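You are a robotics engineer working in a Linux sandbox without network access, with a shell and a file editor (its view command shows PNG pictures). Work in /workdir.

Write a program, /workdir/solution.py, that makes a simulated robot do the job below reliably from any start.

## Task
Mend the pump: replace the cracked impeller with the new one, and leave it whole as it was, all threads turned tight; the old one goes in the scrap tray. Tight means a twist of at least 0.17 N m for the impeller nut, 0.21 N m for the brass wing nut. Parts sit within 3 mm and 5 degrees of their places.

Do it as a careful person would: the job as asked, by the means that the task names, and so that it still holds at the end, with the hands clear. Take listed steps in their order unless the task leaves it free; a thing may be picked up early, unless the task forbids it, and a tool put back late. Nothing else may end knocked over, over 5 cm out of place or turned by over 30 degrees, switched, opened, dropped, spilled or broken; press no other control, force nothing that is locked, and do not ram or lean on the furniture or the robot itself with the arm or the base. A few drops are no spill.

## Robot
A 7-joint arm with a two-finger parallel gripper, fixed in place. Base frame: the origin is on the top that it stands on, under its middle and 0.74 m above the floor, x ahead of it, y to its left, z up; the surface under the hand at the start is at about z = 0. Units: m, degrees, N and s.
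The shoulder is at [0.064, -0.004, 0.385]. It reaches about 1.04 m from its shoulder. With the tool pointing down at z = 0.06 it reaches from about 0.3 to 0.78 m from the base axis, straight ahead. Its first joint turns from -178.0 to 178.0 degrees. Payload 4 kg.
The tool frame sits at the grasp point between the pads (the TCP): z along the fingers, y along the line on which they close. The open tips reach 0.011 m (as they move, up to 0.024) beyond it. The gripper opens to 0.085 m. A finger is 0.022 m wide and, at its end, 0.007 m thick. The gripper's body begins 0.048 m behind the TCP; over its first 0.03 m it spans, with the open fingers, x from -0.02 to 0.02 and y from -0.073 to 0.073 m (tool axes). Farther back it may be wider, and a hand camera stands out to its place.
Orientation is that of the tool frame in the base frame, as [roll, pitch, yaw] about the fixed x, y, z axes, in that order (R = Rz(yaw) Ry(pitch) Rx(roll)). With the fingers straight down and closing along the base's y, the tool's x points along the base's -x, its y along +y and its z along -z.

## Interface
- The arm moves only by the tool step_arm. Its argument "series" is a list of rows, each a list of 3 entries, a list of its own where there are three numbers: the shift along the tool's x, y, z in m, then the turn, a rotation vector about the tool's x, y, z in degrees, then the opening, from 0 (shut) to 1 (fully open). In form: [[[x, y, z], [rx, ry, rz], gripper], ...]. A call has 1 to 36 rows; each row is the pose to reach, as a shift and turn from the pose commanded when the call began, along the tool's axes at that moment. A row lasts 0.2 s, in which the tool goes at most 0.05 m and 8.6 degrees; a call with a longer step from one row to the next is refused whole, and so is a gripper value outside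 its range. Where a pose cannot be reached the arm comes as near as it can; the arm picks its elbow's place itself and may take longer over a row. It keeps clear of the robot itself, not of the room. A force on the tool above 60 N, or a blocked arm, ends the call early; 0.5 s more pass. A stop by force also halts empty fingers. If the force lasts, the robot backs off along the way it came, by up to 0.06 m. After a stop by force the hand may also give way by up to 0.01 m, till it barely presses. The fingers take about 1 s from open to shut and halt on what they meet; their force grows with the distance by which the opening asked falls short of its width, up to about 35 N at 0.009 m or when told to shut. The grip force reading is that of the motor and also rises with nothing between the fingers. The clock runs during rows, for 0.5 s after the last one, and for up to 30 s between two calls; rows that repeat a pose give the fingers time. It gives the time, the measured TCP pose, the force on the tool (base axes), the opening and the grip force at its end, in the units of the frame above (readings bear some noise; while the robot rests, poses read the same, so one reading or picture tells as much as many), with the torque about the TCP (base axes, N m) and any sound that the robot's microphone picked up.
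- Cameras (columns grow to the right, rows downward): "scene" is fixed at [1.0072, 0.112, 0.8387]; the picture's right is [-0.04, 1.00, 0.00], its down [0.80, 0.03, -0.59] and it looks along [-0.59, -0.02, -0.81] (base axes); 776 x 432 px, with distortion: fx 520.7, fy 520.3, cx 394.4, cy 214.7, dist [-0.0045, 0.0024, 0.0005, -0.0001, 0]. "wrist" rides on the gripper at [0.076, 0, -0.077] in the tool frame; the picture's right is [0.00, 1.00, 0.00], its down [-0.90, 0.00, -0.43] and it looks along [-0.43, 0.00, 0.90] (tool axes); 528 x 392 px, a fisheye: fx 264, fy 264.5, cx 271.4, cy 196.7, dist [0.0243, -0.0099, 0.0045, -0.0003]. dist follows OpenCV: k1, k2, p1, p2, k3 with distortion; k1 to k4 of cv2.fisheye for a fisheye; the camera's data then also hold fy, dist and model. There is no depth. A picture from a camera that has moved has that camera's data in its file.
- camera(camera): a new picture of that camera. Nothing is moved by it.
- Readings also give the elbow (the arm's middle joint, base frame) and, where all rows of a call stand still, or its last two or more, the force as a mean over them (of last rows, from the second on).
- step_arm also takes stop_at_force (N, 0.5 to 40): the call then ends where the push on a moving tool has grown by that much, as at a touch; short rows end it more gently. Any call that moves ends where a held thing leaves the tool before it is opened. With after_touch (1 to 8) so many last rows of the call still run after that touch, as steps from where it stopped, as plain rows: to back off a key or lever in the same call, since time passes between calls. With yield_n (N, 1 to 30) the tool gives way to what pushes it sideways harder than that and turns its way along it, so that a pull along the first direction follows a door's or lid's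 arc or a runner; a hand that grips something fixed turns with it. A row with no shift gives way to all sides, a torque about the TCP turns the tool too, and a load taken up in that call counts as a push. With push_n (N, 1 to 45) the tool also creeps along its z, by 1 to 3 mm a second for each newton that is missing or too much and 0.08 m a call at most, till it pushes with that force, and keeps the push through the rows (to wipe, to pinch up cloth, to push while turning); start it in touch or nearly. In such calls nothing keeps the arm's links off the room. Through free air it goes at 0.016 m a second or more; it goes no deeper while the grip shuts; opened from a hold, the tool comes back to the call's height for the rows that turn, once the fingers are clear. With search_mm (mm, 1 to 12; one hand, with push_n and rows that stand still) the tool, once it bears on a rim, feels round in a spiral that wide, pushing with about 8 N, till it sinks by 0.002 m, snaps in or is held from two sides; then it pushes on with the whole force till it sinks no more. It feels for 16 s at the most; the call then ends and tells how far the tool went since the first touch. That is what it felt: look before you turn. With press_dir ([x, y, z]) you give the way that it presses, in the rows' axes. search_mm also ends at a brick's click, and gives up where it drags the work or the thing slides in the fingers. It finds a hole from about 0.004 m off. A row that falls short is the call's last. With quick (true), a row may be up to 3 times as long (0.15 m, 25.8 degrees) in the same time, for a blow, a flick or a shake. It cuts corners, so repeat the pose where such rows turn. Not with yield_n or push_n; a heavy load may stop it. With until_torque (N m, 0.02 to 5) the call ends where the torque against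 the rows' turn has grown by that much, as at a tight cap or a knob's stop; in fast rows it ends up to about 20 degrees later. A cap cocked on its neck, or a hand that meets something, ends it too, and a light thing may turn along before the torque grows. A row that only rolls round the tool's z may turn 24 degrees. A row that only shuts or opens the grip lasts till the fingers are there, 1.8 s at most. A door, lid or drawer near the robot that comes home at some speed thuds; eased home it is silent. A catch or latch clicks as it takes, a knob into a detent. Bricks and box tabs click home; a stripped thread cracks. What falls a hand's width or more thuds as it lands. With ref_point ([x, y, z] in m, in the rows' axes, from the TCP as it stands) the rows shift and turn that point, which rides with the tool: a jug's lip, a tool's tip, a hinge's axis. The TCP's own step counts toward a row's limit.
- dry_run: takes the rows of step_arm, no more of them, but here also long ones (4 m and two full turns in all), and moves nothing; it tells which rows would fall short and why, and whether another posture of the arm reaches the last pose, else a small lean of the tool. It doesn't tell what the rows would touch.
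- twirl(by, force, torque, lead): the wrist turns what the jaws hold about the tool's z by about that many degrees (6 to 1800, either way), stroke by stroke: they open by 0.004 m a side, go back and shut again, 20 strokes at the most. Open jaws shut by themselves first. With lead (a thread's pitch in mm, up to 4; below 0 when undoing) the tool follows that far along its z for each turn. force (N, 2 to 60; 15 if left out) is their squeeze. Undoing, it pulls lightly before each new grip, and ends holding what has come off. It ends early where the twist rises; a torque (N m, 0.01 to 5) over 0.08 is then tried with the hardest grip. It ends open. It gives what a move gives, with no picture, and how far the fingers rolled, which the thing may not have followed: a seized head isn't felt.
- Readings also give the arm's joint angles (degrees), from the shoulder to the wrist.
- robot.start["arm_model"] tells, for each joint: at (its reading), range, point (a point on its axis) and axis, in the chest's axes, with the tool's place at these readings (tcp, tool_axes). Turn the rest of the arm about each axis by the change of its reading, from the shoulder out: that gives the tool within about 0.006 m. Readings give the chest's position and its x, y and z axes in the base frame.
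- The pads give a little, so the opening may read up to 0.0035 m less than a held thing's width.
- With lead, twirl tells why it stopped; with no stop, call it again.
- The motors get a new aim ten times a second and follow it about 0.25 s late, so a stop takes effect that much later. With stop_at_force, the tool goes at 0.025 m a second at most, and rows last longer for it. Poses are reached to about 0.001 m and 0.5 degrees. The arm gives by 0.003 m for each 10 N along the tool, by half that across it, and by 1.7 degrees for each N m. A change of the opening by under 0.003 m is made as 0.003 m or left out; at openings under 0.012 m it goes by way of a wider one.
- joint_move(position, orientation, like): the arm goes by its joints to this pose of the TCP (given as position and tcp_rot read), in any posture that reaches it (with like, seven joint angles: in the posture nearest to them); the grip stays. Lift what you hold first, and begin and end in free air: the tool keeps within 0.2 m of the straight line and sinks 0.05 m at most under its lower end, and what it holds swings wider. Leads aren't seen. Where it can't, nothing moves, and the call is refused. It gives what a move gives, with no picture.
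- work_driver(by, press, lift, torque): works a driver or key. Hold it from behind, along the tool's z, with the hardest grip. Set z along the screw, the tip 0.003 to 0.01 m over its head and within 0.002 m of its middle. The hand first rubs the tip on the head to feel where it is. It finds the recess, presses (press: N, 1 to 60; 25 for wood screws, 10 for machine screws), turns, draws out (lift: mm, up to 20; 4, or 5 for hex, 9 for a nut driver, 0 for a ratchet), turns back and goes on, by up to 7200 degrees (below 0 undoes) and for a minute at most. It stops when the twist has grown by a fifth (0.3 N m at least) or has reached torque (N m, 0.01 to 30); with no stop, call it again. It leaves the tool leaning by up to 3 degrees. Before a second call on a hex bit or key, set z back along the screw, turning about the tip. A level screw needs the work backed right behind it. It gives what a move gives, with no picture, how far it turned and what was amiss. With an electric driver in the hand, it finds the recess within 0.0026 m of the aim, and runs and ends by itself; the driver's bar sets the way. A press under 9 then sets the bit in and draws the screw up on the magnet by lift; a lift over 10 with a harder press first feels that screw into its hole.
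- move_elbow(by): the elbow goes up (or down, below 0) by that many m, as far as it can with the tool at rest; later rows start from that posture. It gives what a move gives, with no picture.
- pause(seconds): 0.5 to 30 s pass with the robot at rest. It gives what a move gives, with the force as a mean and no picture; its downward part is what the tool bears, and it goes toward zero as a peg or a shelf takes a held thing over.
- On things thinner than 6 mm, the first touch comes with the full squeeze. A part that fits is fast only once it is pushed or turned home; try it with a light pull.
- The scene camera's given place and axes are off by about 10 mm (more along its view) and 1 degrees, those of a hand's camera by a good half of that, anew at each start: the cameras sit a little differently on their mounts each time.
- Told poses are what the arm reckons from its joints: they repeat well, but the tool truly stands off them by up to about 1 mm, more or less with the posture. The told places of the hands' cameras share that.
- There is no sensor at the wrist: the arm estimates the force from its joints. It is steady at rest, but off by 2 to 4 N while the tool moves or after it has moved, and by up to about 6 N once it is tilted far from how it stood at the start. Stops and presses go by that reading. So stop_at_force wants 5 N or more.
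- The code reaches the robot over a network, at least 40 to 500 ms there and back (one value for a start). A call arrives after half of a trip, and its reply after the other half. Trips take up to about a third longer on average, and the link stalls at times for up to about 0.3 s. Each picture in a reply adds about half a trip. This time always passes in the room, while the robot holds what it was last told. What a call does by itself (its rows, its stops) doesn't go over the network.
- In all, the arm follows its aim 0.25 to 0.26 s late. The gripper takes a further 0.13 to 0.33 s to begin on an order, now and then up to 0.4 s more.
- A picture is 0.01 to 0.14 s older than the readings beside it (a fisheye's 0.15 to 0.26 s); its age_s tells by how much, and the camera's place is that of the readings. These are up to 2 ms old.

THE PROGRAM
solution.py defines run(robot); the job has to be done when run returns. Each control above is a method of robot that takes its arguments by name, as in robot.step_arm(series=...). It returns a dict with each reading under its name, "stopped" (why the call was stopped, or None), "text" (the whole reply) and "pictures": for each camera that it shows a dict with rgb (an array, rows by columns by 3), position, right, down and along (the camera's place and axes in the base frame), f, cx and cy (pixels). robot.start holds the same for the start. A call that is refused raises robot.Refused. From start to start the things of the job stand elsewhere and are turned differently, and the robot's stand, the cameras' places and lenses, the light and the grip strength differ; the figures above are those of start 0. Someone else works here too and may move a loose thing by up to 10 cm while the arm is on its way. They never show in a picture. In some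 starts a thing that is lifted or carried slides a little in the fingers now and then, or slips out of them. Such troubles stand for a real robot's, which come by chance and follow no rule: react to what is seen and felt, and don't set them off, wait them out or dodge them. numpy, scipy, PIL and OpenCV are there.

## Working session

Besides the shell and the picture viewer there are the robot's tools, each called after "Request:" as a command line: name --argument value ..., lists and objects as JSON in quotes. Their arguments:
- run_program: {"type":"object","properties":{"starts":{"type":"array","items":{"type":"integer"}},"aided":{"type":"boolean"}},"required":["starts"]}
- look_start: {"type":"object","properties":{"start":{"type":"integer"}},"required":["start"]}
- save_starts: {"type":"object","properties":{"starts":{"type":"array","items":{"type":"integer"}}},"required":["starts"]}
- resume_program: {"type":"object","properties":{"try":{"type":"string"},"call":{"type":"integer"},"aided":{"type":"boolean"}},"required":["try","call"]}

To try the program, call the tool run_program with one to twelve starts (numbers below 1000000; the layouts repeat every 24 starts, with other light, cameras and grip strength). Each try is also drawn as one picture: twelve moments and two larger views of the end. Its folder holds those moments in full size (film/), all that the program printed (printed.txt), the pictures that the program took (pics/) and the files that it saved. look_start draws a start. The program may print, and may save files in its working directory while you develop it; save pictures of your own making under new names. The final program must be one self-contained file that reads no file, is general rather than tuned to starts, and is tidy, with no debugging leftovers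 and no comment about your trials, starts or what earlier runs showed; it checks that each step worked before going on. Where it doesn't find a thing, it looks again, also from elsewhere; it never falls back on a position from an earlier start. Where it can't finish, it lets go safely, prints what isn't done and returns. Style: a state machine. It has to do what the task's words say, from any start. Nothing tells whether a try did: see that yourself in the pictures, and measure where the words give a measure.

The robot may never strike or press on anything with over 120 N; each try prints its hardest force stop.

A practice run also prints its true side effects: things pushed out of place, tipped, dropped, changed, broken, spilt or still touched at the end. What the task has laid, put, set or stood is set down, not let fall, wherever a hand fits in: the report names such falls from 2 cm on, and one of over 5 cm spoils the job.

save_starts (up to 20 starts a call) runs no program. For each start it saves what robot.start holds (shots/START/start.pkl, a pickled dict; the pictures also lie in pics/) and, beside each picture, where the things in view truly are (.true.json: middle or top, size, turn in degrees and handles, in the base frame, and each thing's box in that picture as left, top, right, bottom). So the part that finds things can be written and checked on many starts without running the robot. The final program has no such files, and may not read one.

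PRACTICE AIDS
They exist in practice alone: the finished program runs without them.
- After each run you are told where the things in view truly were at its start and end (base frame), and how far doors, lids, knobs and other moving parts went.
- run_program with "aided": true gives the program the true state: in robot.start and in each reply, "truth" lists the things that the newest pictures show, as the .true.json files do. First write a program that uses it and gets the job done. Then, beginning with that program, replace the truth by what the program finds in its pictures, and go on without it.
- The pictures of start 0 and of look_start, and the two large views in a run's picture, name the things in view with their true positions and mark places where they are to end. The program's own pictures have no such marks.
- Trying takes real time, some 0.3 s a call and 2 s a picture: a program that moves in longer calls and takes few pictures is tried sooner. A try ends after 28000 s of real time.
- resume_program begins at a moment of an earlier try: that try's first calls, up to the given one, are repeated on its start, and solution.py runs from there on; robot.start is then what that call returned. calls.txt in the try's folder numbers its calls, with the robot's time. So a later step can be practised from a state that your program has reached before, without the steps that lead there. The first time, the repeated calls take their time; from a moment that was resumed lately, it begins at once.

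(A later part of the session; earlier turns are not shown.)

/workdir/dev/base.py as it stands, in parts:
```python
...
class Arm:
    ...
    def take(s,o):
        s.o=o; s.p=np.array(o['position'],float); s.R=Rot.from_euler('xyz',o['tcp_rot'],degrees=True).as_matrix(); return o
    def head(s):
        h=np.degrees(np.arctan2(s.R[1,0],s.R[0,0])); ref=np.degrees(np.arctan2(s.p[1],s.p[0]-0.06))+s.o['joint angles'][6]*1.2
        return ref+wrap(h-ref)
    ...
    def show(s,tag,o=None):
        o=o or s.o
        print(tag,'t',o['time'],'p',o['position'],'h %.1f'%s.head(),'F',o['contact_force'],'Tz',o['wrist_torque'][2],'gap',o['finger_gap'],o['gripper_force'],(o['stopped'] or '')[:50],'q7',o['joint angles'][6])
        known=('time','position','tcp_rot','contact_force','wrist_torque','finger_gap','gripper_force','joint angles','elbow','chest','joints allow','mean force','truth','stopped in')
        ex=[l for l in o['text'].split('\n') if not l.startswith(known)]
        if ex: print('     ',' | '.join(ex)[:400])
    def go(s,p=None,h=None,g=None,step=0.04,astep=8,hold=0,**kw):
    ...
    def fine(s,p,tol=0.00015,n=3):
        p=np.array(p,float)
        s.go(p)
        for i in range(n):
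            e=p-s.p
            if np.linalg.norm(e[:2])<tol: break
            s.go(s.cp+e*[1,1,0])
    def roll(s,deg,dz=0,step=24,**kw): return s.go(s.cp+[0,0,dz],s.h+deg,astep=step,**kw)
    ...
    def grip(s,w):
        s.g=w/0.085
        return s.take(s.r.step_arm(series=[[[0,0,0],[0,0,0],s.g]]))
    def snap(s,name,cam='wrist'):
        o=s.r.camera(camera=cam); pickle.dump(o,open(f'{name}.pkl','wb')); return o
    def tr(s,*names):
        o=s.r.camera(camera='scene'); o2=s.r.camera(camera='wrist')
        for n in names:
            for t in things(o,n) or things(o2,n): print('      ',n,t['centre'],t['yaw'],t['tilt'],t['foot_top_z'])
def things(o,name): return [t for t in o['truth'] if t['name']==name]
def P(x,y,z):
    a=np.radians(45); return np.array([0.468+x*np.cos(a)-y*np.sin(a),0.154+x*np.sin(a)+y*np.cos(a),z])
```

Request:
resume_program --try "012_start0" --call 333 --aided true

```text
start 0: the program ran to its end; ended at 930 s after 97 calls; force stops 0; side effects: pump nut is still touched; picture: runs/013_start0/film.png
truly, at the start (base frame, m): impeller middle [0.319, 0.01, 0.013], turned -90.0 degrees; pump housing middle [0.48, 0.142, 0.104], turned 45.0 degrees; impeller nut middle [0.468, 0.154, 0.116], turned 45.0 degrees; brass wing nut middle [0.424, 0.11, 0.12], turned 45.0 degrees; brass wing nut middle [0.512, 0.198, 0.12], turned 45.0 degrees; scrap tray inside top [0.641, 0.334, 0.004], turned 41.0 degrees; drain pump leaflet middle [0.286, 0.367, 0.133], turned 29.0 degrees; pump motor middle [0.462, 0.16, 0.061], turned 45.0 degrees
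truly, at the end (base frame, m): impeller middle [0.468, 0.154, 0.097], turned -135.0 degrees; pump housing middle [0.495, -0.057, 0.026], turned 45.0 degrees; impeller nut middle [0.468, 0.154, 0.117], turned 56.0 degrees; brass wing nut middle [0.56, 0.033, 0.01], turned 45.0 degrees; brass wing nut middle [0.609, 0.084, 0.01], turned 45.0 degrees; cracked impeller middle [0.645, 0.331, 0.017], turned 90.0 degrees; scrap tray inside top [0.641, 0.334, 0.004], turned 41.0 degrees; pump motor middle [0.462, 0.16, 0.061], turned 45.0 degrees; drain pump leaflet middle [0.286, 0.367, 0.133], turned 29.0 degrees; scrap tray middle [0.641, 0.334, 0.016], turned 41.0 degrees
[-0.05, -0.05, -0.05, -0.05, -0.05, -0.05, -0.05, -0.05, -0.05, -0.05, -0.05, -0.04]
time: 765.5
position: [0.4683, 0.1542, 0.1412]
tcp_rot: [-179.9, -0.1, 34.7]
contact_force: [-0.6, 0.1, 0.6]
mean force: [-0.57, 0.12, 0.59]
wrist_torque: [0.07, -0.07, -0.04]
finger_gap: 0.0231
gripper_force: 34.9
joint angles: [4.2, 41.7, -24.2, 107.2, 26.8, 36.7, -10.0]
elbow: [0.338, 0.014, 0.7009]
chest position: [-0.0, 0.0002, 0.3849]
chest axes: [[1.0, 0.0, 0.0], [0.0, 1.0, 0.0], [0.0, 0.0, 1.0]]
[-0.05, -0.05, -0.05, -0.04, -0.05, -0.05]
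0 None [-0.06, -0.06, -0.06, -0.06] 0.1396 [1.4, 0.9, 1.2]
1 None [-0.11, -0.11, -0.12, -0.12] 0.1389 [3.4, -0.2, -0.3]
2 None [-0.01, -0.02, -0.02, -0.02] 0.1378 [-0.6, -0.9, 2.3]
3 None [-0.1, -0.1, -0.1, -0.1] 0.1375 [1.3, -1.0, 1.5]
4 None [-0.06, -0.06, -0.06, -0.05] 0.1373 [-0.1, 1.7, 1.2]
5 None [-0.01, -0.01, -0.01, -0.01] 0.136 [-0.8, -0.6, 0.8]
6 None [-0.08, -0.08, -0.07, -0.08] 0.1359 [0.2, -0.2, 1.1]
7 None [-0.03, -0.02, -0.03, -0.02] 0.1356 [-0.6, 0.9, 0.4]
       impeller nut [0.468, 0.154, 0.118] -125.0 0 [0.11, 0.125]
       pump motor [0.463, 0.16, 0.061] 45.0 0 [0.0, 0.121]
8 None [-0.08, -0.08, -0.07, -0.08] 0.1351 [-0.2, 1.5, 0.3]
       impeller nut [0.468, 0.154, 0.117] 56.0 0 [0.109, 0.124]
       pump motor [0.463, 0.16, 0.061] 45.0 0 [0.0, 0.121]
```

```bash
cd /workdir; tail -1 runs/013_start0/calls.txt; cat > dev/e1.py <<'EOF'
def tq(A):
    return A.take(A.r.pause(seconds=0.5))['wrist_torque'][2]
def run(robot):
    A=Arm(robot); A.g=0
    for k in range(16):
        A.roll(-4,step=2); a=A.o['wrist_torque'][2]; t1=tq(A); h1=A.head(); A.grip(0.034); t2=tq(A); h2=A.head(); A.grip(0); t3=tq(A)
        o=robot.camera(camera='wrist')
        print(k,'h %.1f %.1f'%(h1,h2),a,t1,t2,t3,'=> %.2f'%(t1-t2),[(t['yaw'],t['centre']) for t in things(o,'impeller nut')+things(o,'pump motor')],A.o['finger_gap'],[l for l in A.o['text'].split('\n') if 'sound' in l or 'heard' in l])
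EOF
cat dev/base.py dev/e1.py > solution.py
```

```text
430 929.6 s step_arm
```

Request:
resume_program --try "013_start0" --call 430 --aided true

```text
start 0: the program ran to its end; ended at 1069 s after 112 calls; force stops 0; side effects: pump nut is still touched; picture: runs/014_start0/film.png
truly, at the start (base frame, m): impeller middle [0.319, 0.01, 0.013], turned -90.0 degrees; pump housing middle [0.48, 0.142, 0.104], turned 45.0 degrees; impeller nut middle [0.468, 0.154, 0.116], turned 45.0 degrees; brass wing nut middle [0.424, 0.11, 0.12], turned 45.0 degrees; brass wing nut middle [0.512, 0.198, 0.12], turned 45.0 degrees; scrap tray inside top [0.641, 0.334, 0.004], turned 41.0 degrees; drain pump leaflet middle [0.286, 0.367, 0.133], turned 29.0 degrees; pump motor middle [0.462, 0.16, 0.061], turned 45.0 degrees
truly, at the end (base frame, m): impeller middle [0.468, 0.154, 0.097], turned -135.0 degrees; pump housing middle [0.495, -0.057, 0.026], turned 45.0 degrees; impeller nut middle [0.468, 0.154, 0.117], turned -8.0 degrees; brass wing nut middle [0.56, 0.033, 0.01], turned 45.0 degrees; brass wing nut middle [0.609, 0.084, 0.01], turned 45.0 degrees; cracked impeller middle [0.645, 0.331, 0.017], turned 90.0 degrees; scrap tray inside top [0.641, 0.334, 0.004], turned 41.0 degrees; pump motor middle [0.463, 0.16, 0.061], turned 45.0 degrees; drain pump leaflet middle [0.286, 0.367, 0.133], turned 29.0 degrees; scrap tray middle [0.641, 0.334, 0.016], turned 41.0 degrees
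0 h 95.9 95.9 0.09 0.07 0.08 0.06 => -0.01 [(51.0, [0.468, 0.154, 0.117]), (45.0, [0.462, 0.16, 0.061])] 0.0231 []
1 h 92.2 92.2 -0.02 -0.01 -0.01 -0.02 => 0.00 [(48.0, [0.468, 0.154, 0.117]), (45.0, [0.463, 0.16, 0.061])] 0.0231 []
2 h 88.0 88.0 0.07 0.06 0.09 0.08 => -0.03 [(44.0, [0.468, 0.154, 0.117]), (45.0, [0.463, 0.16, 0.061])] 0.0231 []
3 h 84.3 84.3 0.02 0.03 0.02 0.03 => 0.01 [(40.0, [0.468, 0.154, 0.117]), (45.0, [0.463, 0.16, 0.061])] 0.0231 []
4 h 79.9 79.9 0.03 0.0 0.01 0.01 => -0.01 [(35.0, [0.468, 0.154, 0.117]), (45.0, [0.463, 0.16, 0.061])] 0.0231 []
5 h 76.2 76.2 0.04 0.03 0.04 0.03 => -0.01 [(32.0, [0.468, 0.154, 0.117]), (45.0, [0.463, 0.16, 0.061])] 0.0231 []
6 h 72.1 72.1 0.05 0.07 0.08 0.06 => -0.01 [(28.0, [0.468, 0.154, 0.117]), (45.0, [0.463, 0.16, 0.061])] 0.0231 []
7 h 68.0 68.0 0.02 0.04 0.02 0.01 => 0.02 [(24.0, [0.468, 0.154, 0.117]), (45.0, [0.463, 0.16, 0.061])] 0.0231 []
8 h 64.3 64.3 0.04 0.03 0.04 0.06 => -0.01 [(20.0, [0.468, 0.154, 0.117]), (45.0, [0.463, 0.16, 0.061])] 0.0231 []
9 h 60.3 60.3 0.06 0.08 0.07 0.03 => 0.01 [(16.0, [0.468, 0.154, 0.117]), (45.0, [0.463, 0.16, 0.061])] 0.0231 []
10 h 56.2 56.2 0.01 0.02 0.0 -0.01 => 0.02 [(12.0, [0.468, 0.154, 0.117]), (45.0, [0.463, 0.16, 0.061])] 0.0231 []
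11 h 52.1 52.1 0.0 -0.03 -0.01 -0.01 => -0.02 [(8.0, [0.468, 0.154, 0.117]), (45.0, [0.463, 0.16, 0.061])] 0.0231 []
12 h 48.3 48.3 0.04 0.02 0.02 0.01 => 0.00 [(4.0, [0.468, 0.154, 0.117]), (45.0, [0.463, 0.16, 0.061])] 0.0231 []
13 h 44.0 44.0 0.0 -0.03 -0.02 -0.01 => -0.01 [(0.0, [0.468, 0.154, 0.117]), (45.0, [0.463, 0.16, 0.061])] 0.0231 []
14 h 40.4 39.9 -0.01 -0.01 0.0 -0.02 => -0.01 [(-4.0, [0.468, 0.154, 0.117]), (45.0, [0.463, 0.16, 0.061])] 0.0231 []
15 h 36.1 36.1 -0.04 -0.06 -0.04 -0.04 => -0.02 [(-8.0, [0.468, 0.154, 0.117]), (45.0, [0.463, 0.16, 0.061])] 0.0231 []
```

```bash
cd /workdir; cat > dev/e1.py <<'EOF'
def tq(A):
    return A.take(A.r.pause(seconds=0.5))['wrist_torque'][2]
def run(robot):
    A=Arm(robot); A.g=0
    A.grip(0.034); A.roll(90); A.grip(0); n=0
    for k in range(30):
        A.roll(-10 if n==0 else -4,step=3); a=A.o['wrist_torque'][2]; t1=tq(A); h1=A.head(); snd=[l for l in A.o['text'].split('\n') if 'sound' in l or 'heard' in l]; A.grip(0.034); t2=tq(A); h2=A.head(); A.grip(0); t3=tq(A)
        o=robot.camera(camera='wrist')
        if t1-t2>0.05: n+=1
        print(k,'h %.1f %.1f'%(h1,h2),a,t1,t2,t3,'=> %.2f'%(t1-t2),[(t['yaw']) for t in things(o,'impeller nut')+things(o,'pump motor')],A.o['finger_gap'],snd)
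        if n>12: break
EOF
cat dev/base.py dev/e1.py > solution.py
```

```text
(no output)
```

Request:
resume_program --try "014_start0" --call 542 --aided true

```text
start 0: the program ran to its end; ended at 1321 s after 199 calls; force stops 0; side effects: pump nut is still touched; picture: runs/015_start0/film.png
truly, at the start (base frame, m): impeller middle [0.319, 0.01, 0.013], turned -90.0 degrees; pump housing middle [0.48, 0.142, 0.104], turned 45.0 degrees; impeller nut middle [0.468, 0.154, 0.116], turned 45.0 degrees; brass wing nut middle [0.424, 0.11, 0.12], turned 45.0 degrees; brass wing nut middle [0.512, 0.198, 0.12], turned 45.0 degrees; scrap tray inside top [0.641, 0.334, 0.004], turned 41.0 degrees; drain pump leaflet middle [0.286, 0.367, 0.133], turned 29.0 degrees; pump motor middle [0.462, 0.16, 0.061], turned 45.0 degrees
truly, at the end (base frame, m): impeller middle [0.468, 0.154, 0.096], turned -138.0 degrees; pump housing middle [0.495, -0.057, 0.026], turned 45.0 degrees; impeller nut middle [0.468, 0.154, 0.116], turned -98.0 degrees; brass wing nut middle [0.56, 0.033, 0.01], turned 45.0 degrees; brass wing nut middle [0.609, 0.084, 0.01], turned 45.0 degrees; cracked impeller middle [0.645, 0.331, 0.017], turned 90.0 degrees; scrap tray inside top [0.641, 0.334, 0.004], turned 41.0 degrees; pump motor middle [0.463, 0.16, 0.061], turned 45.0 degrees; drain pump leaflet middle [0.286, 0.367, 0.133], turned 29.0 degrees; scrap tray middle [0.641, 0.334, 0.016], turned 41.0 degrees
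0 h 116.2 116.2 -0.05 -0.04 -0.03 -0.02 => -0.01 [-18.0, 45.0] 0.0231 []
1 h 106.0 106.0 -0.04 -0.06 -0.06 -0.05 => 0.00 [-28.0, 45.0] 0.0231 []
2 h 96.3 96.3 0.14 0.12 0.13 0.12 => -0.01 [-38.0, 45.0] 0.0231 []
3 h 86.4 86.0 -0.05 -0.06 -0.07 -0.08 => 0.01 [-48.0, 45.0] 0.0231 []
4 h 75.9 75.9 -0.14 -0.14 -0.12 -0.11 => -0.02 [-58.0, 45.0] 0.0231 []
5 h 66.3 66.2 0.05 0.05 0.03 0.02 => 0.02 [-68.0, 45.0] 0.0231 []
6 h 56.3 56.3 0.05 -0.04 -0.05 -0.06 => 0.01 [-78.0, 45.0] 0.0231 []
7 h 46.4 45.9 0.01 -0.02 -0.16 -0.06 => 0.14 [-88.0, 45.0] 0.0231 []
8 h 42.4 42.2 0.03 -0.01 -0.03 0.12 => 0.02 [-90.0, 45.0] 0.0231 []
9 h 38.3 38.3 0.4 0.19 -0.02 0.15 => 0.21 [-92.0, 45.0] 0.0235 []
10 h 34.4 34.0 0.43 0.15 0.07 0.08 => 0.08 [-93.0, 45.0] 0.0235 []
11 h 30.4 30.1 0.29 0.18 -0.01 0.09 => 0.19 [-94.0, 45.0] 0.0241 []
12 h 26.4 25.9 0.18 -0.07 -0.04 0.05 => -0.03 [-94.0, 45.0] 0.0241 []
13 h 22.3 22.2 0.19 0.07 -0.01 -0.13 => 0.08 [-94.0, 45.0] 0.0241 []
14 h 18.2 18.1 0.13 0.0 0.05 0.09 => -0.05 [-94.0, 45.0] 0.0235 []
15 h 14.3 14.2 0.08 0.02 -0.02 -0.22 => 0.04 [-94.0, 45.0] 0.0235 []
16 h 10.4 10.2 0.36 0.06 0.11 0.07 => -0.05 [-94.0, 45.0] 0.0231 []
17 h 6.4 5.9 0.4 0.26 0.08 0.23 => 0.18 [-95.0, 45.0] 0.0235 []
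18 h 2.4 2.3 0.26 0.07 -0.07 0.05 => 0.14 [-96.0, 45.0] 0.0235 []
19 h -1.6 -2.1 0.04 -0.11 -0.18 -0.27 => 0.07 [-96.0, 45.0] 0.0241 []
20 h -5.6 -6.1 0.23 0.0 -0.03 -0.1 => 0.03 [-96.0, 45.0] 0.0241 []
21 h -9.9 -9.9 0.22 0.23 0.04 -0.03 => 0.19 [-96.0, 45.0] 0.0241 []
22 h -13.7 -13.8 0.07 -0.18 -0.08 -0.14 => -0.10 [-96.0, 45.0] 0.0235 []
23 h -18.0 -18.0 0.04 -0.12 -0.07 -0.23 => -0.05 [-96.0, 45.0] 0.0235 []
24 h -21.6 -21.7 0.07 0.03 -0.11 -0.09 => 0.14 [-96.0, 45.0] 0.0231 []
25 h -25.7 -25.7 0.32 0.08 -0.01 0.09 => 0.09 [-97.0, 45.0] 0.0235 []
26 h -29.4 -29.9 0.2 0.13 -0.06 -0.13 => 0.19 [-97.0, 45.0] 0.0235 []
27 h -33.5 -34.0 0.13 -0.08 -0.17 -0.04 => 0.09 [-98.0, 45.0] 0.0241 []
```

```bash
cd /workdir; tail -1 runs/015_start0/calls.txt; cat > dev/e1.py <<'EOF'
def tq(A):
    return A.take(A.r.pause(seconds=0.5))['wrist_torque'][2]
def run(robot):
    A=Arm(robot); A.g=0
    A.grip(0.05); A.go(P(0,0,0.2)); A.go(P(-0.13,-0.15,0.2),-45,g=0.8); A.go(P(-0.13,-0.15,0.1)); A.fine(P(-0.13,-0.15,0.057)); A.show('g',A.grip(0)); A.go(P(-0.13,-0.15,0.2)); A.go(P(0,0,0.2)); A.snap('hh')
    for dx,dy,dh in [(0,0,0),(0.001,0,0),(0,0.002,0),(0,0,1),(0,0,2),(0.003,0,0),(0,0,0)]:
        A.go(h=-45+dh)
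        A.fine(P(dx,dy,0.186))
        A.show(f'{dx} {dy} {dh}',A.go(A.cp*[1,1,0]+[0,0,0.13],step=0.003,stop_at_force=8))
        A.tr('pump housing')
        A.go(A.cp*[1,1,0]+[0,0,0.186],step=0.005)
    A.go(A.cp*[1,1,0]+[0,0,0.13],step=0.003,stop_at_force=8); A.grip(0.068); A.go(P(0,0,0.2)); A.tr('pump housing','pump motor')
EOF
cat dev/base.py dev/e1.py > solution.py
```

```text
741 1320.9 s camera
```

Request:
resume_program --try "015_start0" --call 741 --aided true

```text
start 0: the program ran to its end; ended at 1430 s after 76 calls; force stops 0; side effects: none; picture: runs/016_start0/film.png
truly, at the start (base frame, m): impeller middle [0.319, 0.01, 0.013], turned -90.0 degrees; pump housing middle [0.48, 0.142, 0.104], turned 45.0 degrees; impeller nut middle [0.468, 0.154, 0.116], turned 45.0 degrees; brass wing nut middle [0.424, 0.11, 0.12], turned 45.0 degrees; brass wing nut middle [0.512, 0.198, 0.12], turned 45.0 degrees; scrap tray inside top [0.641, 0.334, 0.004], turned 41.0 degrees; drain pump leaflet middle [0.286, 0.367, 0.133], turned 29.0 degrees; pump motor middle [0.462, 0.16, 0.061], turned 45.0 degrees
truly, at the end (base frame, m): pump housing middle [0.479, 0.141, 0.104], turned 45.0 degrees; impeller nut middle [0.468, 0.154, 0.116], turned -98.0 degrees; brass wing nut middle [0.56, 0.033, 0.01], turned 45.0 degrees; brass wing nut middle [0.609, 0.084, 0.01], turned 45.0 degrees; cracked impeller middle [0.645, 0.331, 0.017], turned 90.0 degrees; scrap tray inside top [0.641, 0.334, 0.004], turned 41.0 degrees; pump motor middle [0.463, 0.16, 0.061], turned 45.0 degrees; drain pump leaflet middle [0.286, 0.367, 0.133], turned 29.0 degrees; scrap tray middle [0.641, 0.334, 0.016], turned 41.0 degrees
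g t 1331.8 p [0.4823, -0.0443, 0.0567] h -44.8 F [0.4, 1.1, 0.9] Tz -0.05 gap 0.0422 34.1  q7 -89.5
0 0 0 t 1345.8 p [0.4685, 0.1545, 0.1346] h -44.8 F [-0.4, -0.4, 0.4] Tz 0.15 gap 0.0422 34.1 stopped in row 19: the force on the tool changed b q7 -105.5
       pump housing [0.481, 0.142, 0.104] 45.0 0 [0.078, 0.13]
0.001 0 0 t 1359.6 p [0.4689, 0.1546, 0.1346] h -44.8 F [0.2, -0.4, 1.5] Tz 0.06 gap 0.0422 34.6 stopped in row 19: the force on the tool changed b q7 -104.8
       pump housing [0.481, 0.142, 0.104] 45.0 0 [0.078, 0.13]
0 0.002 0 t 1371.4 p [0.4671, 0.1549, 0.1345] h -44.9 F [2.2, -2.3, 1.1] Tz 0.08 gap 0.0422 35.0 stopped in row 19: the force on the tool changed b q7 -104.8
       pump housing [0.479, 0.142, 0.104] 45.0 0 [0.078, 0.13]
0 0 1 t 1385.2 p [0.4678, 0.1541, 0.1345] h -43.9 F [0.4, 1.6, 0.8] Tz 0.11 gap 0.0422 33.9 stopped in row 19: the force on the tool changed b q7 -103.1
       pump housing [0.48, 0.142, 0.104] 46.0 0 [0.078, 0.13]
0 0 2 t 1396.1 p [0.4676, 0.1539, 0.176] h -43.3 F [-0.4, 0.9, 0.7] Tz 0.0 gap 0.0422 34.7 stopped in row 6: the force on the tool changed by q7 -99.2
       pump housing [0.48, 0.142, 0.145] 46.0 0 [0.119, 0.171]
0.003 0 0 t 1405.2 p [0.4694, 0.1557, 0.176] h -44.8 F [-0.2, -0.1, -0.3] Tz 0.02 gap 0.0422 34.3 stopped in row 6: the force on the tool changed by q7 -100.0
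       pump housing [0.482, 0.143, 0.145] 45.0 0 [0.119, 0.172]
0 0 0 t 1417.1 p [0.4674, 0.154, 0.1348] h -44.8 F [0.9, -0.1, 2.5] Tz 0.04 gap 0.0422 33.8 stopped in row 19: the force on the tool changed b q7 -103.1
       pump housing [0.48, 0.142, 0.104] 45.0 0 [0.078, 0.13]
       pump housing [0.479, 0.141, 0.104] 45.0 0 [0.078, 0.13]
       pump motor [0.463, 0.16, 0.061] 45.0 0 [0.0, 0.121]
```

```bash
cd /workdir; cat > dev/e1.py <<'EOF'
def tq(A):
    return A.take(A.r.pause(seconds=0.5))['wrist_torque'][2]
def snd(A): return [l for l in A.o['text'].split('\n') if 'sound' in l or 'heard' in l]
def run(robot):
    A=Arm(robot); A.g=0.5
    A.go(P(-0.02,-0.15,0.2),45); A.go(P(-0.02,-0.15,0.07)); A.fine(P(-0.02,-0.15,0.034)); A.show('g',A.grip(0)); A.go(P(-0.02,-0.15,0.18)); A.go(P(-0.062,0,0.18),110)
    for dx,dy in [(0,0),(0.001,0),(0,0.0015),(0.002,0),(0,0)]:
        A.fine(P(-0.062+dx,dy,0.162))
        A.show(f'{dx} {dy}',A.go(A.cp*[1,1,0]+[0,0,0.14],step=0.002,stop_at_force=5))
        A.tr('brass wing nut')
        A.go(A.cp*[1,1,0]+[0,0,0.162],step=0.005)
    A.go(A.cp*[1,1,0]+[0,0,0.14],step=0.002,stop_at_force=5)
    for k in range(11):
        A.roll(-180,-0.0005,step=15); print(k,A.p[2],A.o['wrist_torque'][2],A.o['contact_force'],snd(A))
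        if k in(0,5,10): A.tr('brass wing nut')
        A.grip(0.042); A.roll(180); A.grip(0)
    n=0
    for k in range(60):
        A.roll(-10 if n==0 else -3,step=3); a=A.o['wrist_torque'][2]; s=snd(A); t1=tq(A); h1=A.head(); A.grip(0.012); t2=tq(A); h2=A.head(); 
        o=robot.camera(camera='scene')
        if t1-t2>0.05: n+=1
        if n or k%5==0: print(k,'h %.1f %.1f'%(h1,h2),a,t1,t2,'=> %.2f'%(t1-t2),[(t['yaw']) for t in things(o,'brass wing nut')+things(o,'pump housing')+things(o,'pump motor')],s)
        if n>12: break
        if A.h<-90: A.grip(0.042); A.roll(180)
        A.grip(0)
EOF
cat dev/base.py dev/e1.py > solution.py
```

```text
(no output)
```

Request:
resume_program --try "016_start0" --call 817 --aided true

```text
start 0: the program ran to its end; ended at 1908 s after 350 calls; force stops 0; side effects: none; picture: runs/017_start0/film.png
truly, at the start (base frame, m): impeller middle [0.319, 0.01, 0.013], turned -90.0 degrees; pump housing middle [0.48, 0.142, 0.104], turned 45.0 degrees; impeller nut middle [0.468, 0.154, 0.116], turned 45.0 degrees; brass wing nut middle [0.424, 0.11, 0.12], turned 45.0 degrees; brass wing nut middle [0.512, 0.198, 0.12], turned 45.0 degrees; scrap tray inside top [0.641, 0.334, 0.004], turned 41.0 degrees; drain pump leaflet middle [0.286, 0.367, 0.133], turned 29.0 degrees; pump motor middle [0.462, 0.16, 0.061], turned 45.0 degrees
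truly, at the end (base frame, m): impeller middle [0.468, 0.154, 0.096], turned -138.0 degrees; pump housing middle [0.479, 0.141, 0.104], turned 44.0 degrees; impeller nut middle [0.468, 0.154, 0.116], turned -98.0 degrees; brass wing nut middle [0.423, 0.111, 0.12], turned 68.0 degrees; brass wing nut middle [0.609, 0.084, 0.01], turned 45.0 degrees; cracked impeller middle [0.645, 0.331, 0.017], turned 90.0 degrees; scrap tray inside top [0.641, 0.334, 0.004], turned 41.0 degrees; pump motor middle [0.462, 0.16, 0.061], turned 44.0 degrees; drain pump leaflet middle [0.286, 0.367, 0.133], turned 29.0 degrees; scrap tray middle [0.641, 0.334, 0.016], turned 41.0 degrees
0.0] []
7 0.1462 -0.12 [1.0, 2.1, -0.2] []
8 0.1455 -0.01 [-0.9, 3.2, 1.3] []
9 0.1452 0.06 [-0.2, 2.5, -1.0] []
10 0.1449 0.08 [-0.1, 2.4, 0.6] []
       brass wing nut [0.424, 0.111, 0.12] -70.0 0 [0.11, 0.131]
       brass wing nut [0.609, 0.084, 0.01] 45.0 0 [0.0, 0.02]
0 h 99.9 99.9 -0.03 -0.05 -0.06 => 0.01 [-80.0, 45.0, 45.0, 45.0] []
5 h 50.1 50.1 0.12 0.11 0.12 => -0.01 [-130.0, 45.0, 45.0, 45.0] []
10 h -0.2 -0.2 -0.12 -0.11 -0.12 => 0.01 [180.0, 45.0, 45.0, 45.0] []
13 h -29.8 -30.3 0.02 0.02 -0.1 => 0.12 [150.0, 45.0, 45.0, 45.0] []
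14 h -33.2 -33.2 -0.14 -0.11 0.0 => -0.11 [147.0, 45.0, 45.0, 45.0] []
15 h -36.2 -36.2 -0.04 -0.03 -0.04 => 0.01 [144.0, 45.0, 45.0, 45.0] []
16 h -39.0 -39.0 -0.11 -0.12 -0.13 => 0.01 [141.0, 45.0, 45.0, 45.0] []
17 h -42.1 -42.1 -0.08 -0.08 -0.1 => 0.02 [138.0, 45.0, 45.0, 45.0] []
18 h -44.9 -44.9 -0.08 -0.09 -0.06 => -0.03 [135.0, 45.0, 45.0, 45.0] []
19 h -48.0 -48.0 -0.03 -0.04 -0.07 => 0.03 [132.0, 45.0, 45.0, 45.0] []
20 h -51.1 -51.1 -0.05 -0.06 0.02 => -0.08 [129.0, 45.0, 45.0, 45.0] []
21 h -53.9 -53.9 0.07 0.07 -0.03 => 0.10 [126.0, 45.0, 45.0, 45.0] []
22 h -57.1 -57.1 0.09 0.09 0.08 => 0.01 [123.0, 45.0, 45.0, 45.0] []
23 h -59.9 -59.9 0.09 0.06 0.07 => -0.01 [120.0, 45.0, 45.0, 45.0] []
24 h -63.0 -63.0 -0.01 -0.03 -0.06 => 0.03 [117.0, 45.0, 45.0, 45.0] []
25 h -66.0 -66.0 0.04 0.02 -0.02 => 0.04 [114.0, 45.0, 45.0, 45.0] []
26 h -69.0 -69.0 -0.1 -0.12 -0.16 => 0.04 [111.0, 45.0, 45.0, 45.0] []
27 h -71.9 -71.9 0.09 0.06 0.01 => 0.05 [108.0, 45.0, 44.0, 45.0] []
28 h -74.9 -74.9 0.01 -0.01 -0.06 => 0.05 [105.0, 45.0, 44.0, 45.0] []
29 h -78.0 -78.0 -0.01 -0.12 -0.13 => 0.01 [102.0, 45.0, 44.0, 45.0] []
30 h -80.9 -80.9 -0.07 -0.06 -0.13 => 0.07 [99.0, 45.0, 44.0, 44.0] []
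31 h -83.7 -84.2 -0.02 -0.13 -0.18 => 0.05 [96.0, 45.0, 44.0, 44.0] []
32 h -86.7 -87.2 0.18 0.14 -0.03 => 0.17 [93.0, 45.0, 44.0, 44.0] []
33 h -90.0 -90.0 0.25 0.14 -0.08 => 0.22 [90.0, 45.0, 44.0, 44.0] []
34 h -92.8 -93.3 0.18 0.06 -0.06 => 0.12 [88.0, 45.0, 44.0, 44.0] []
35 h 84.4 83.8 0.34 0.21 0.05 => 0.16 [85.0, 45.0, 44.0, 44.0] []
36 h 81.4 80.9 0.19 0.11 -0.02 => 0.13 [82.0, 45.0, 44.0, 44.0] []
37 h 78.4 77.8 0.32 0.08 -0.08 => 0.16 [79.0, 45.0, 44.0, 44.0] []
38 h 75.4 74.9 0.31 0.18 -0.04 => 0.22 [76.0, 45.0, 44.0, 44.0] []
39 h 72.6 72.0 0.34 0.29 0.03 => 0.26 [73.0, 45.0, 44.0, 44.0] []
40 h 69.6 69.0 0.5 0.45 0.05 => 0.40 [70.0, 45.0, 44.0, 44.0] []
41 h 66.6 66.1 0.5 0.4 -0.06 => 0.46 [68.0, 45.0, 44.0, 44.0] []
```

```bash
cd /workdir; head -18 runs/017_start0/printed.txt | grep -v "0.609" | cut -c1-130; tail -1 runs/017_start0/calls.txt; cat > dev/e1.py <<'EOF'
def tq(A):
    return A.take(A.r.pause(seconds=0.5))['wrist_torque'][2]
def snd(A): return [l for l in A.o['text'].split('\n') if 'sound' in l or 'heard' in l]
def run(robot):
    A=Arm(robot); A.g=0
    A.grip(0)
    for k in range(14):
        A.roll(-5,step=3); a=A.o['wrist_torque'][2]; s=snd(A); gp=A.o['finger_gap']; h1=A.head(); A.grip(0.012); t2=tq(A); h2=A.head(); 
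        o=robot.camera(camera='scene')
        print(k,'h %.1f %.1f'%(h1,h2),a,t2,'=> %.2f'%(a-t2),gp,[(t['yaw']) for t in things(o,'brass wing nut')+things(o,'pump housing')+things(o,'pump motor')],s)
        A.grip(0)
EOF
cat dev/base.py dev/e1.py > solution.py
```

```text
g t 1440.5 p [0.5594, 0.0335, 0.034] h 44.8 F [-0.9, 1.0, 1.1] Tz -0.06 gap 0.0037 30.9  q7 -9.3
0 0 t 1451.3 p [0.4241, 0.1105, 0.1503] h 109.6 F [1.3, 0.0, 1.3] Tz 0.11 gap 0.0037 30.5 stopped in row 8: the force on the tool 
       brass wing nut [0.424, 0.111, 0.126] 110.0 0 [0.116, 0.136]
0.001 0 t 1456.9 p [0.4238, 0.1103, 0.1503] h 109.6 F [-0.1, -1.0, 1.8] Tz 0.02 gap 0.0037 30.9 stopped in row 8: the force on the
       brass wing nut [0.424, 0.111, 0.126] 110.0 0 [0.116, 0.136]
0 0.0015 t 1465.5 p [0.4238, 0.1104, 0.1503] h 110.0 F [-1.5, -1.6, 1.0] Tz 0.03 gap 0.0037 31.1 stopped in row 8: the force on th
       brass wing nut [0.424, 0.111, 0.126] 110.0 0 [0.116, 0.136]
0.002 0 t 1473.8 p [0.4246, 0.111, 0.1535] h 110.1 F [-1.4, 0.9, -0.1] Tz 0.14 gap 0.0037 30.7 stopped in row 6: the force on the 
       brass wing nut [0.424, 0.111, 0.129] 110.0 0 [0.119, 0.139]
0 0 t 1482.4 p [0.4237, 0.1103, 0.1501] h 110.1 F [1.6, 0.1, 1.3] Tz 0.04 gap 0.0037 31.2 stopped in row 8: the force on the tool 
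       brass wing nut [0.424, 0.111, 0.126] 110.0 0 [0.116, 0.136]
0 0.1498 0.15 [-0.9, 3.1, 0.2] []
       brass wing nut [0.424, 0.111, 0.125] -70.0 0 [0.115, 0.136]
1167 1907.3 s camera
```

Request:
resume_program --try "017_start0" --call 1167 --aided true

```text
start 0: the program ran to its end; ended at 1994 s after 71 calls; force stops 0; side effects: pump wing0 is still touched; picture: runs/018_start0/film.png
truly, at the start (base frame, m): impeller middle [0.319, 0.01, 0.013], turned -90.0 degrees; pump housing middle [0.48, 0.142, 0.104], turned 45.0 degrees; impeller nut middle [0.468, 0.154, 0.116], turned 45.0 degrees; brass wing nut middle [0.424, 0.11, 0.12], turned 45.0 degrees; brass wing nut middle [0.512, 0.198, 0.12], turned 45.0 degrees; scrap tray inside top [0.641, 0.334, 0.004], turned 41.0 degrees; drain pump leaflet middle [0.286, 0.367, 0.133], turned 29.0 degrees; pump motor middle [0.462, 0.16, 0.061], turned 45.0 degrees
truly, at the end (base frame, m): pump housing middle [0.479, 0.14, 0.104], turned 41.0 degrees; impeller nut middle [0.468, 0.154, 0.116], turned -101.0 degrees; brass wing nut middle [0.422, 0.113, 0.12], turned 26.0 degrees; brass wing nut middle [0.609, 0.084, 0.01], turned 45.0 degrees; cracked impeller middle [0.645, 0.331, 0.017], turned 90.0 degrees; scrap tray inside top [0.641, 0.334, 0.004], turned 41.0 degrees; pump motor middle [0.463, 0.16, 0.061], turned 41.0 degrees; drain pump leaflet middle [0.286, 0.367, 0.133], turned 29.0 degrees; scrap tray middle [0.641, 0.334, 0.016], turned 41.0 degrees
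0 h 62.0 61.0 0.45 -0.05 => 0.50 0.0044 [64.0, 45.0, 44.0, 44.0] []
1 h 57.2 56.0 0.62 -0.1 => 0.72 0.0051 [61.0, 45.0, 44.0, 44.0] []
2 h 52.1 51.1 0.73 -0.01 => 0.74 0.0054 [57.0, 45.0, 44.0, 44.0] []
3 h 47.1 46.1 0.67 0.03 => 0.64 0.0065 [54.0, 45.0, 44.0, 44.0] []
4 h 42.3 40.8 0.81 0.05 => 0.76 0.0071 [51.0, 45.0, 44.0, 44.0] []
5 h 37.5 35.9 0.76 -0.11 => 0.87 0.0085 [49.0, 45.0, 44.0, 44.0] []
6 h 32.5 30.8 0.98 0.01 => 0.97 0.0092 [47.0, 45.0, 44.0, 44.0] []
7 h 27.5 25.8 0.79 0.02 => 0.77 0.0105 [45.0, 45.0, 44.0, 44.0] []
8 h 22.7 20.9 0.95 -0.02 => 0.97 0.0116 [42.0, 45.0, 44.0, 44.0] []
9 h 18.0 15.9 0.87 0.05 => 0.82 0.0129 [40.0, 45.0, 44.0, 44.0] []
10 h 13.0 11.8 0.99 0.27 => 0.72 0.0136 [37.0, 45.0, 44.0, 44.0] []
11 h 8.2 6.9 0.95 0.53 => 0.42 0.0143 [34.0, 45.0, 43.0, 43.0] []
12 h 3.2 2.0 1.18 0.63 => 0.55 0.0153 [30.0, 45.0, 43.0, 43.0] []
13 h -2.0 -1.2 1.0 0.53 => 0.47 0.016 [27.0, 45.0, 41.0, 41.0] []
```

```bash
cd /workdir
cat > dev/hand.py <<'EOF'
# ---------------------------------------------------------------- arm

class Trouble(Exception):
    """A step did not go as it should."""


def wrap(angle, period=360.0):
    return (angle + period / 2) % period - period / 2


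def unit(heading):
    return np.array([np.cos(np.radians(heading)), np.sin(np.radians(heading))])


def at(xy, z):
    return np.array([xy[0], xy[1], z], float)


class Hand:
    """Moves the tool, fingers down, by place and heading (the direction of the tool's x)."""

    def __init__(self, robot):
        self.robot = robot
        self.shoulder = np.array(robot.start["chest position"][:2]) + robot.start["arm_model"]["point"][0][:2]
        self.note(robot.start)
        self.aim, self.aim_rot = self.pos.copy(), self.rot.copy()
        self.heading = self.measured_heading(self.bearing(self.pos) + self.joints[6])
        self.opening = min(self.gap, FULL_OPEN) if robot.start["gripper_force"] < 5 else 0.0

    def note(self, reply):
        self.pos = np.array(reply["position"], float)
        self.rot = Rotation.from_euler("xyz", reply["tcp_rot"], degrees=True).as_matrix()
        self.gap = reply["finger_gap"]
        self.twist = reply["wrist_torque"][2]
        self.joints = reply["joint angles"]
        trace(reply)
        return reply

    def measured_heading(self, near):
        return near + wrap(np.degrees(np.arctan2(self.rot[1, 0], self.rot[0, 0])) - near)

    def bearing(self, place):
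        """The heading at which the wrist is in the middle of its range."""
        d = place[:2] - self.shoulder
        return np.degrees(np.arctan2(d[1], d[0]))

    def reach(self, place):
        return np.linalg.norm(place[:2] - self.shoulder)

    def lean(self, place):
        """Degrees by which the fingers must point outward (inward below 0) to get there."""
        r = self.reach(place)
        far = np.sqrt(ARM_FAR ** 2 - (place[2] + WRIST_LENGTH - SHOULDER_Z) ** 2)
        return np.degrees(np.arcsin(np.clip((r - np.clip(r, ARM_NEAR, far)) / WRIST_LENGTH, -0.7, 0.7)))

    def attitude(self, place, heading):
        x = at(unit(heading), 0)
        down = np.array([0.0, 0.0, -1.0])
        tilt = Rotation.from_rotvec(at(unit(self.bearing(place) - 90), 0) * self.lean(place), degrees=True)
        return tilt.as_matrix() @ np.column_stack([x, np.cross(down, x), down])

    def move(self, place=None, heading=None, step=0.035, turn=7.5, **guard):
        """Goes there in a straight line. Returns False if a guard ended the move early."""
        start, first = self.aim.copy(), self.heading
        place = start if place is None else np.array(place, float)
        heading = first if heading is None else heading
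        swing = abs(heading - first) + abs(self.lean(place) - self.lean(start))
        count = int(max(1, np.ceil(np.linalg.norm(place - start) / step), np.ceil(swing / turn)))
        while True:
            path = [(start + (place - start) * k / count, first + (heading - first) * k / count)
                    for k in range(1, count + 1)]
            rots = [self.aim_rot] + [self.attitude(p, h) for p, h in path]
            worst = max(Rotation.from_matrix(a.T @ b).magnitude() for a, b in zip(rots, rots[1:]))
            if np.degrees(worst) <= max(turn, 8.0) + 0.4 or count > 400:
                break
            count += 1 + count // 4
        for k in range(0, count, 36):
            part = path[k:k + 36]
            rows = [[(self.aim_rot.T @ (p - self.aim)).tolist(),
                     Rotation.from_matrix(self.aim_rot.T @ r).as_rotvec(degrees=True).tolist(),
                     self.opening / FULL_OPEN] for (p, _), r in zip(part, rots[k + 1:])]
            reply = self.note(self.robot.step_arm(series=rows, **guard))
            if reply["stopped"] or "out of reach" in reply["text"]:
                return self.ended_early(reply, part, guard)
            (self.aim, self.heading), self.aim_rot = part[-1], rots[k + len(part)]
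        return True

    def ended_early(self, reply, path, guard):
        pass
EOF
python3 - <<'EOF'
import cv2,pickle,numpy as np
ims=[]
for s,box in [(3,(270,0,460,210)),(23,(380,0,620,290)),(7,(100,0,310,170)),(10,(150,0,400,190))]:
    d=pickle.load(open(f'shots/{s}/start.pkl','rb')); im=d['pictures']['scene']['rgb'][box[1]:box[3],box[0]:box[2],::-1]
    ims.append(cv2.resize((255*(im/255.)**0.6).astype(np.uint8),(int(im.shape[1]*360/im.shape[0]),360),interpolation=cv2.INTER_CUBIC))
cv2.imwrite('v/a.png',np.hstack(ims))
EOF
```

```text
(no output)
```

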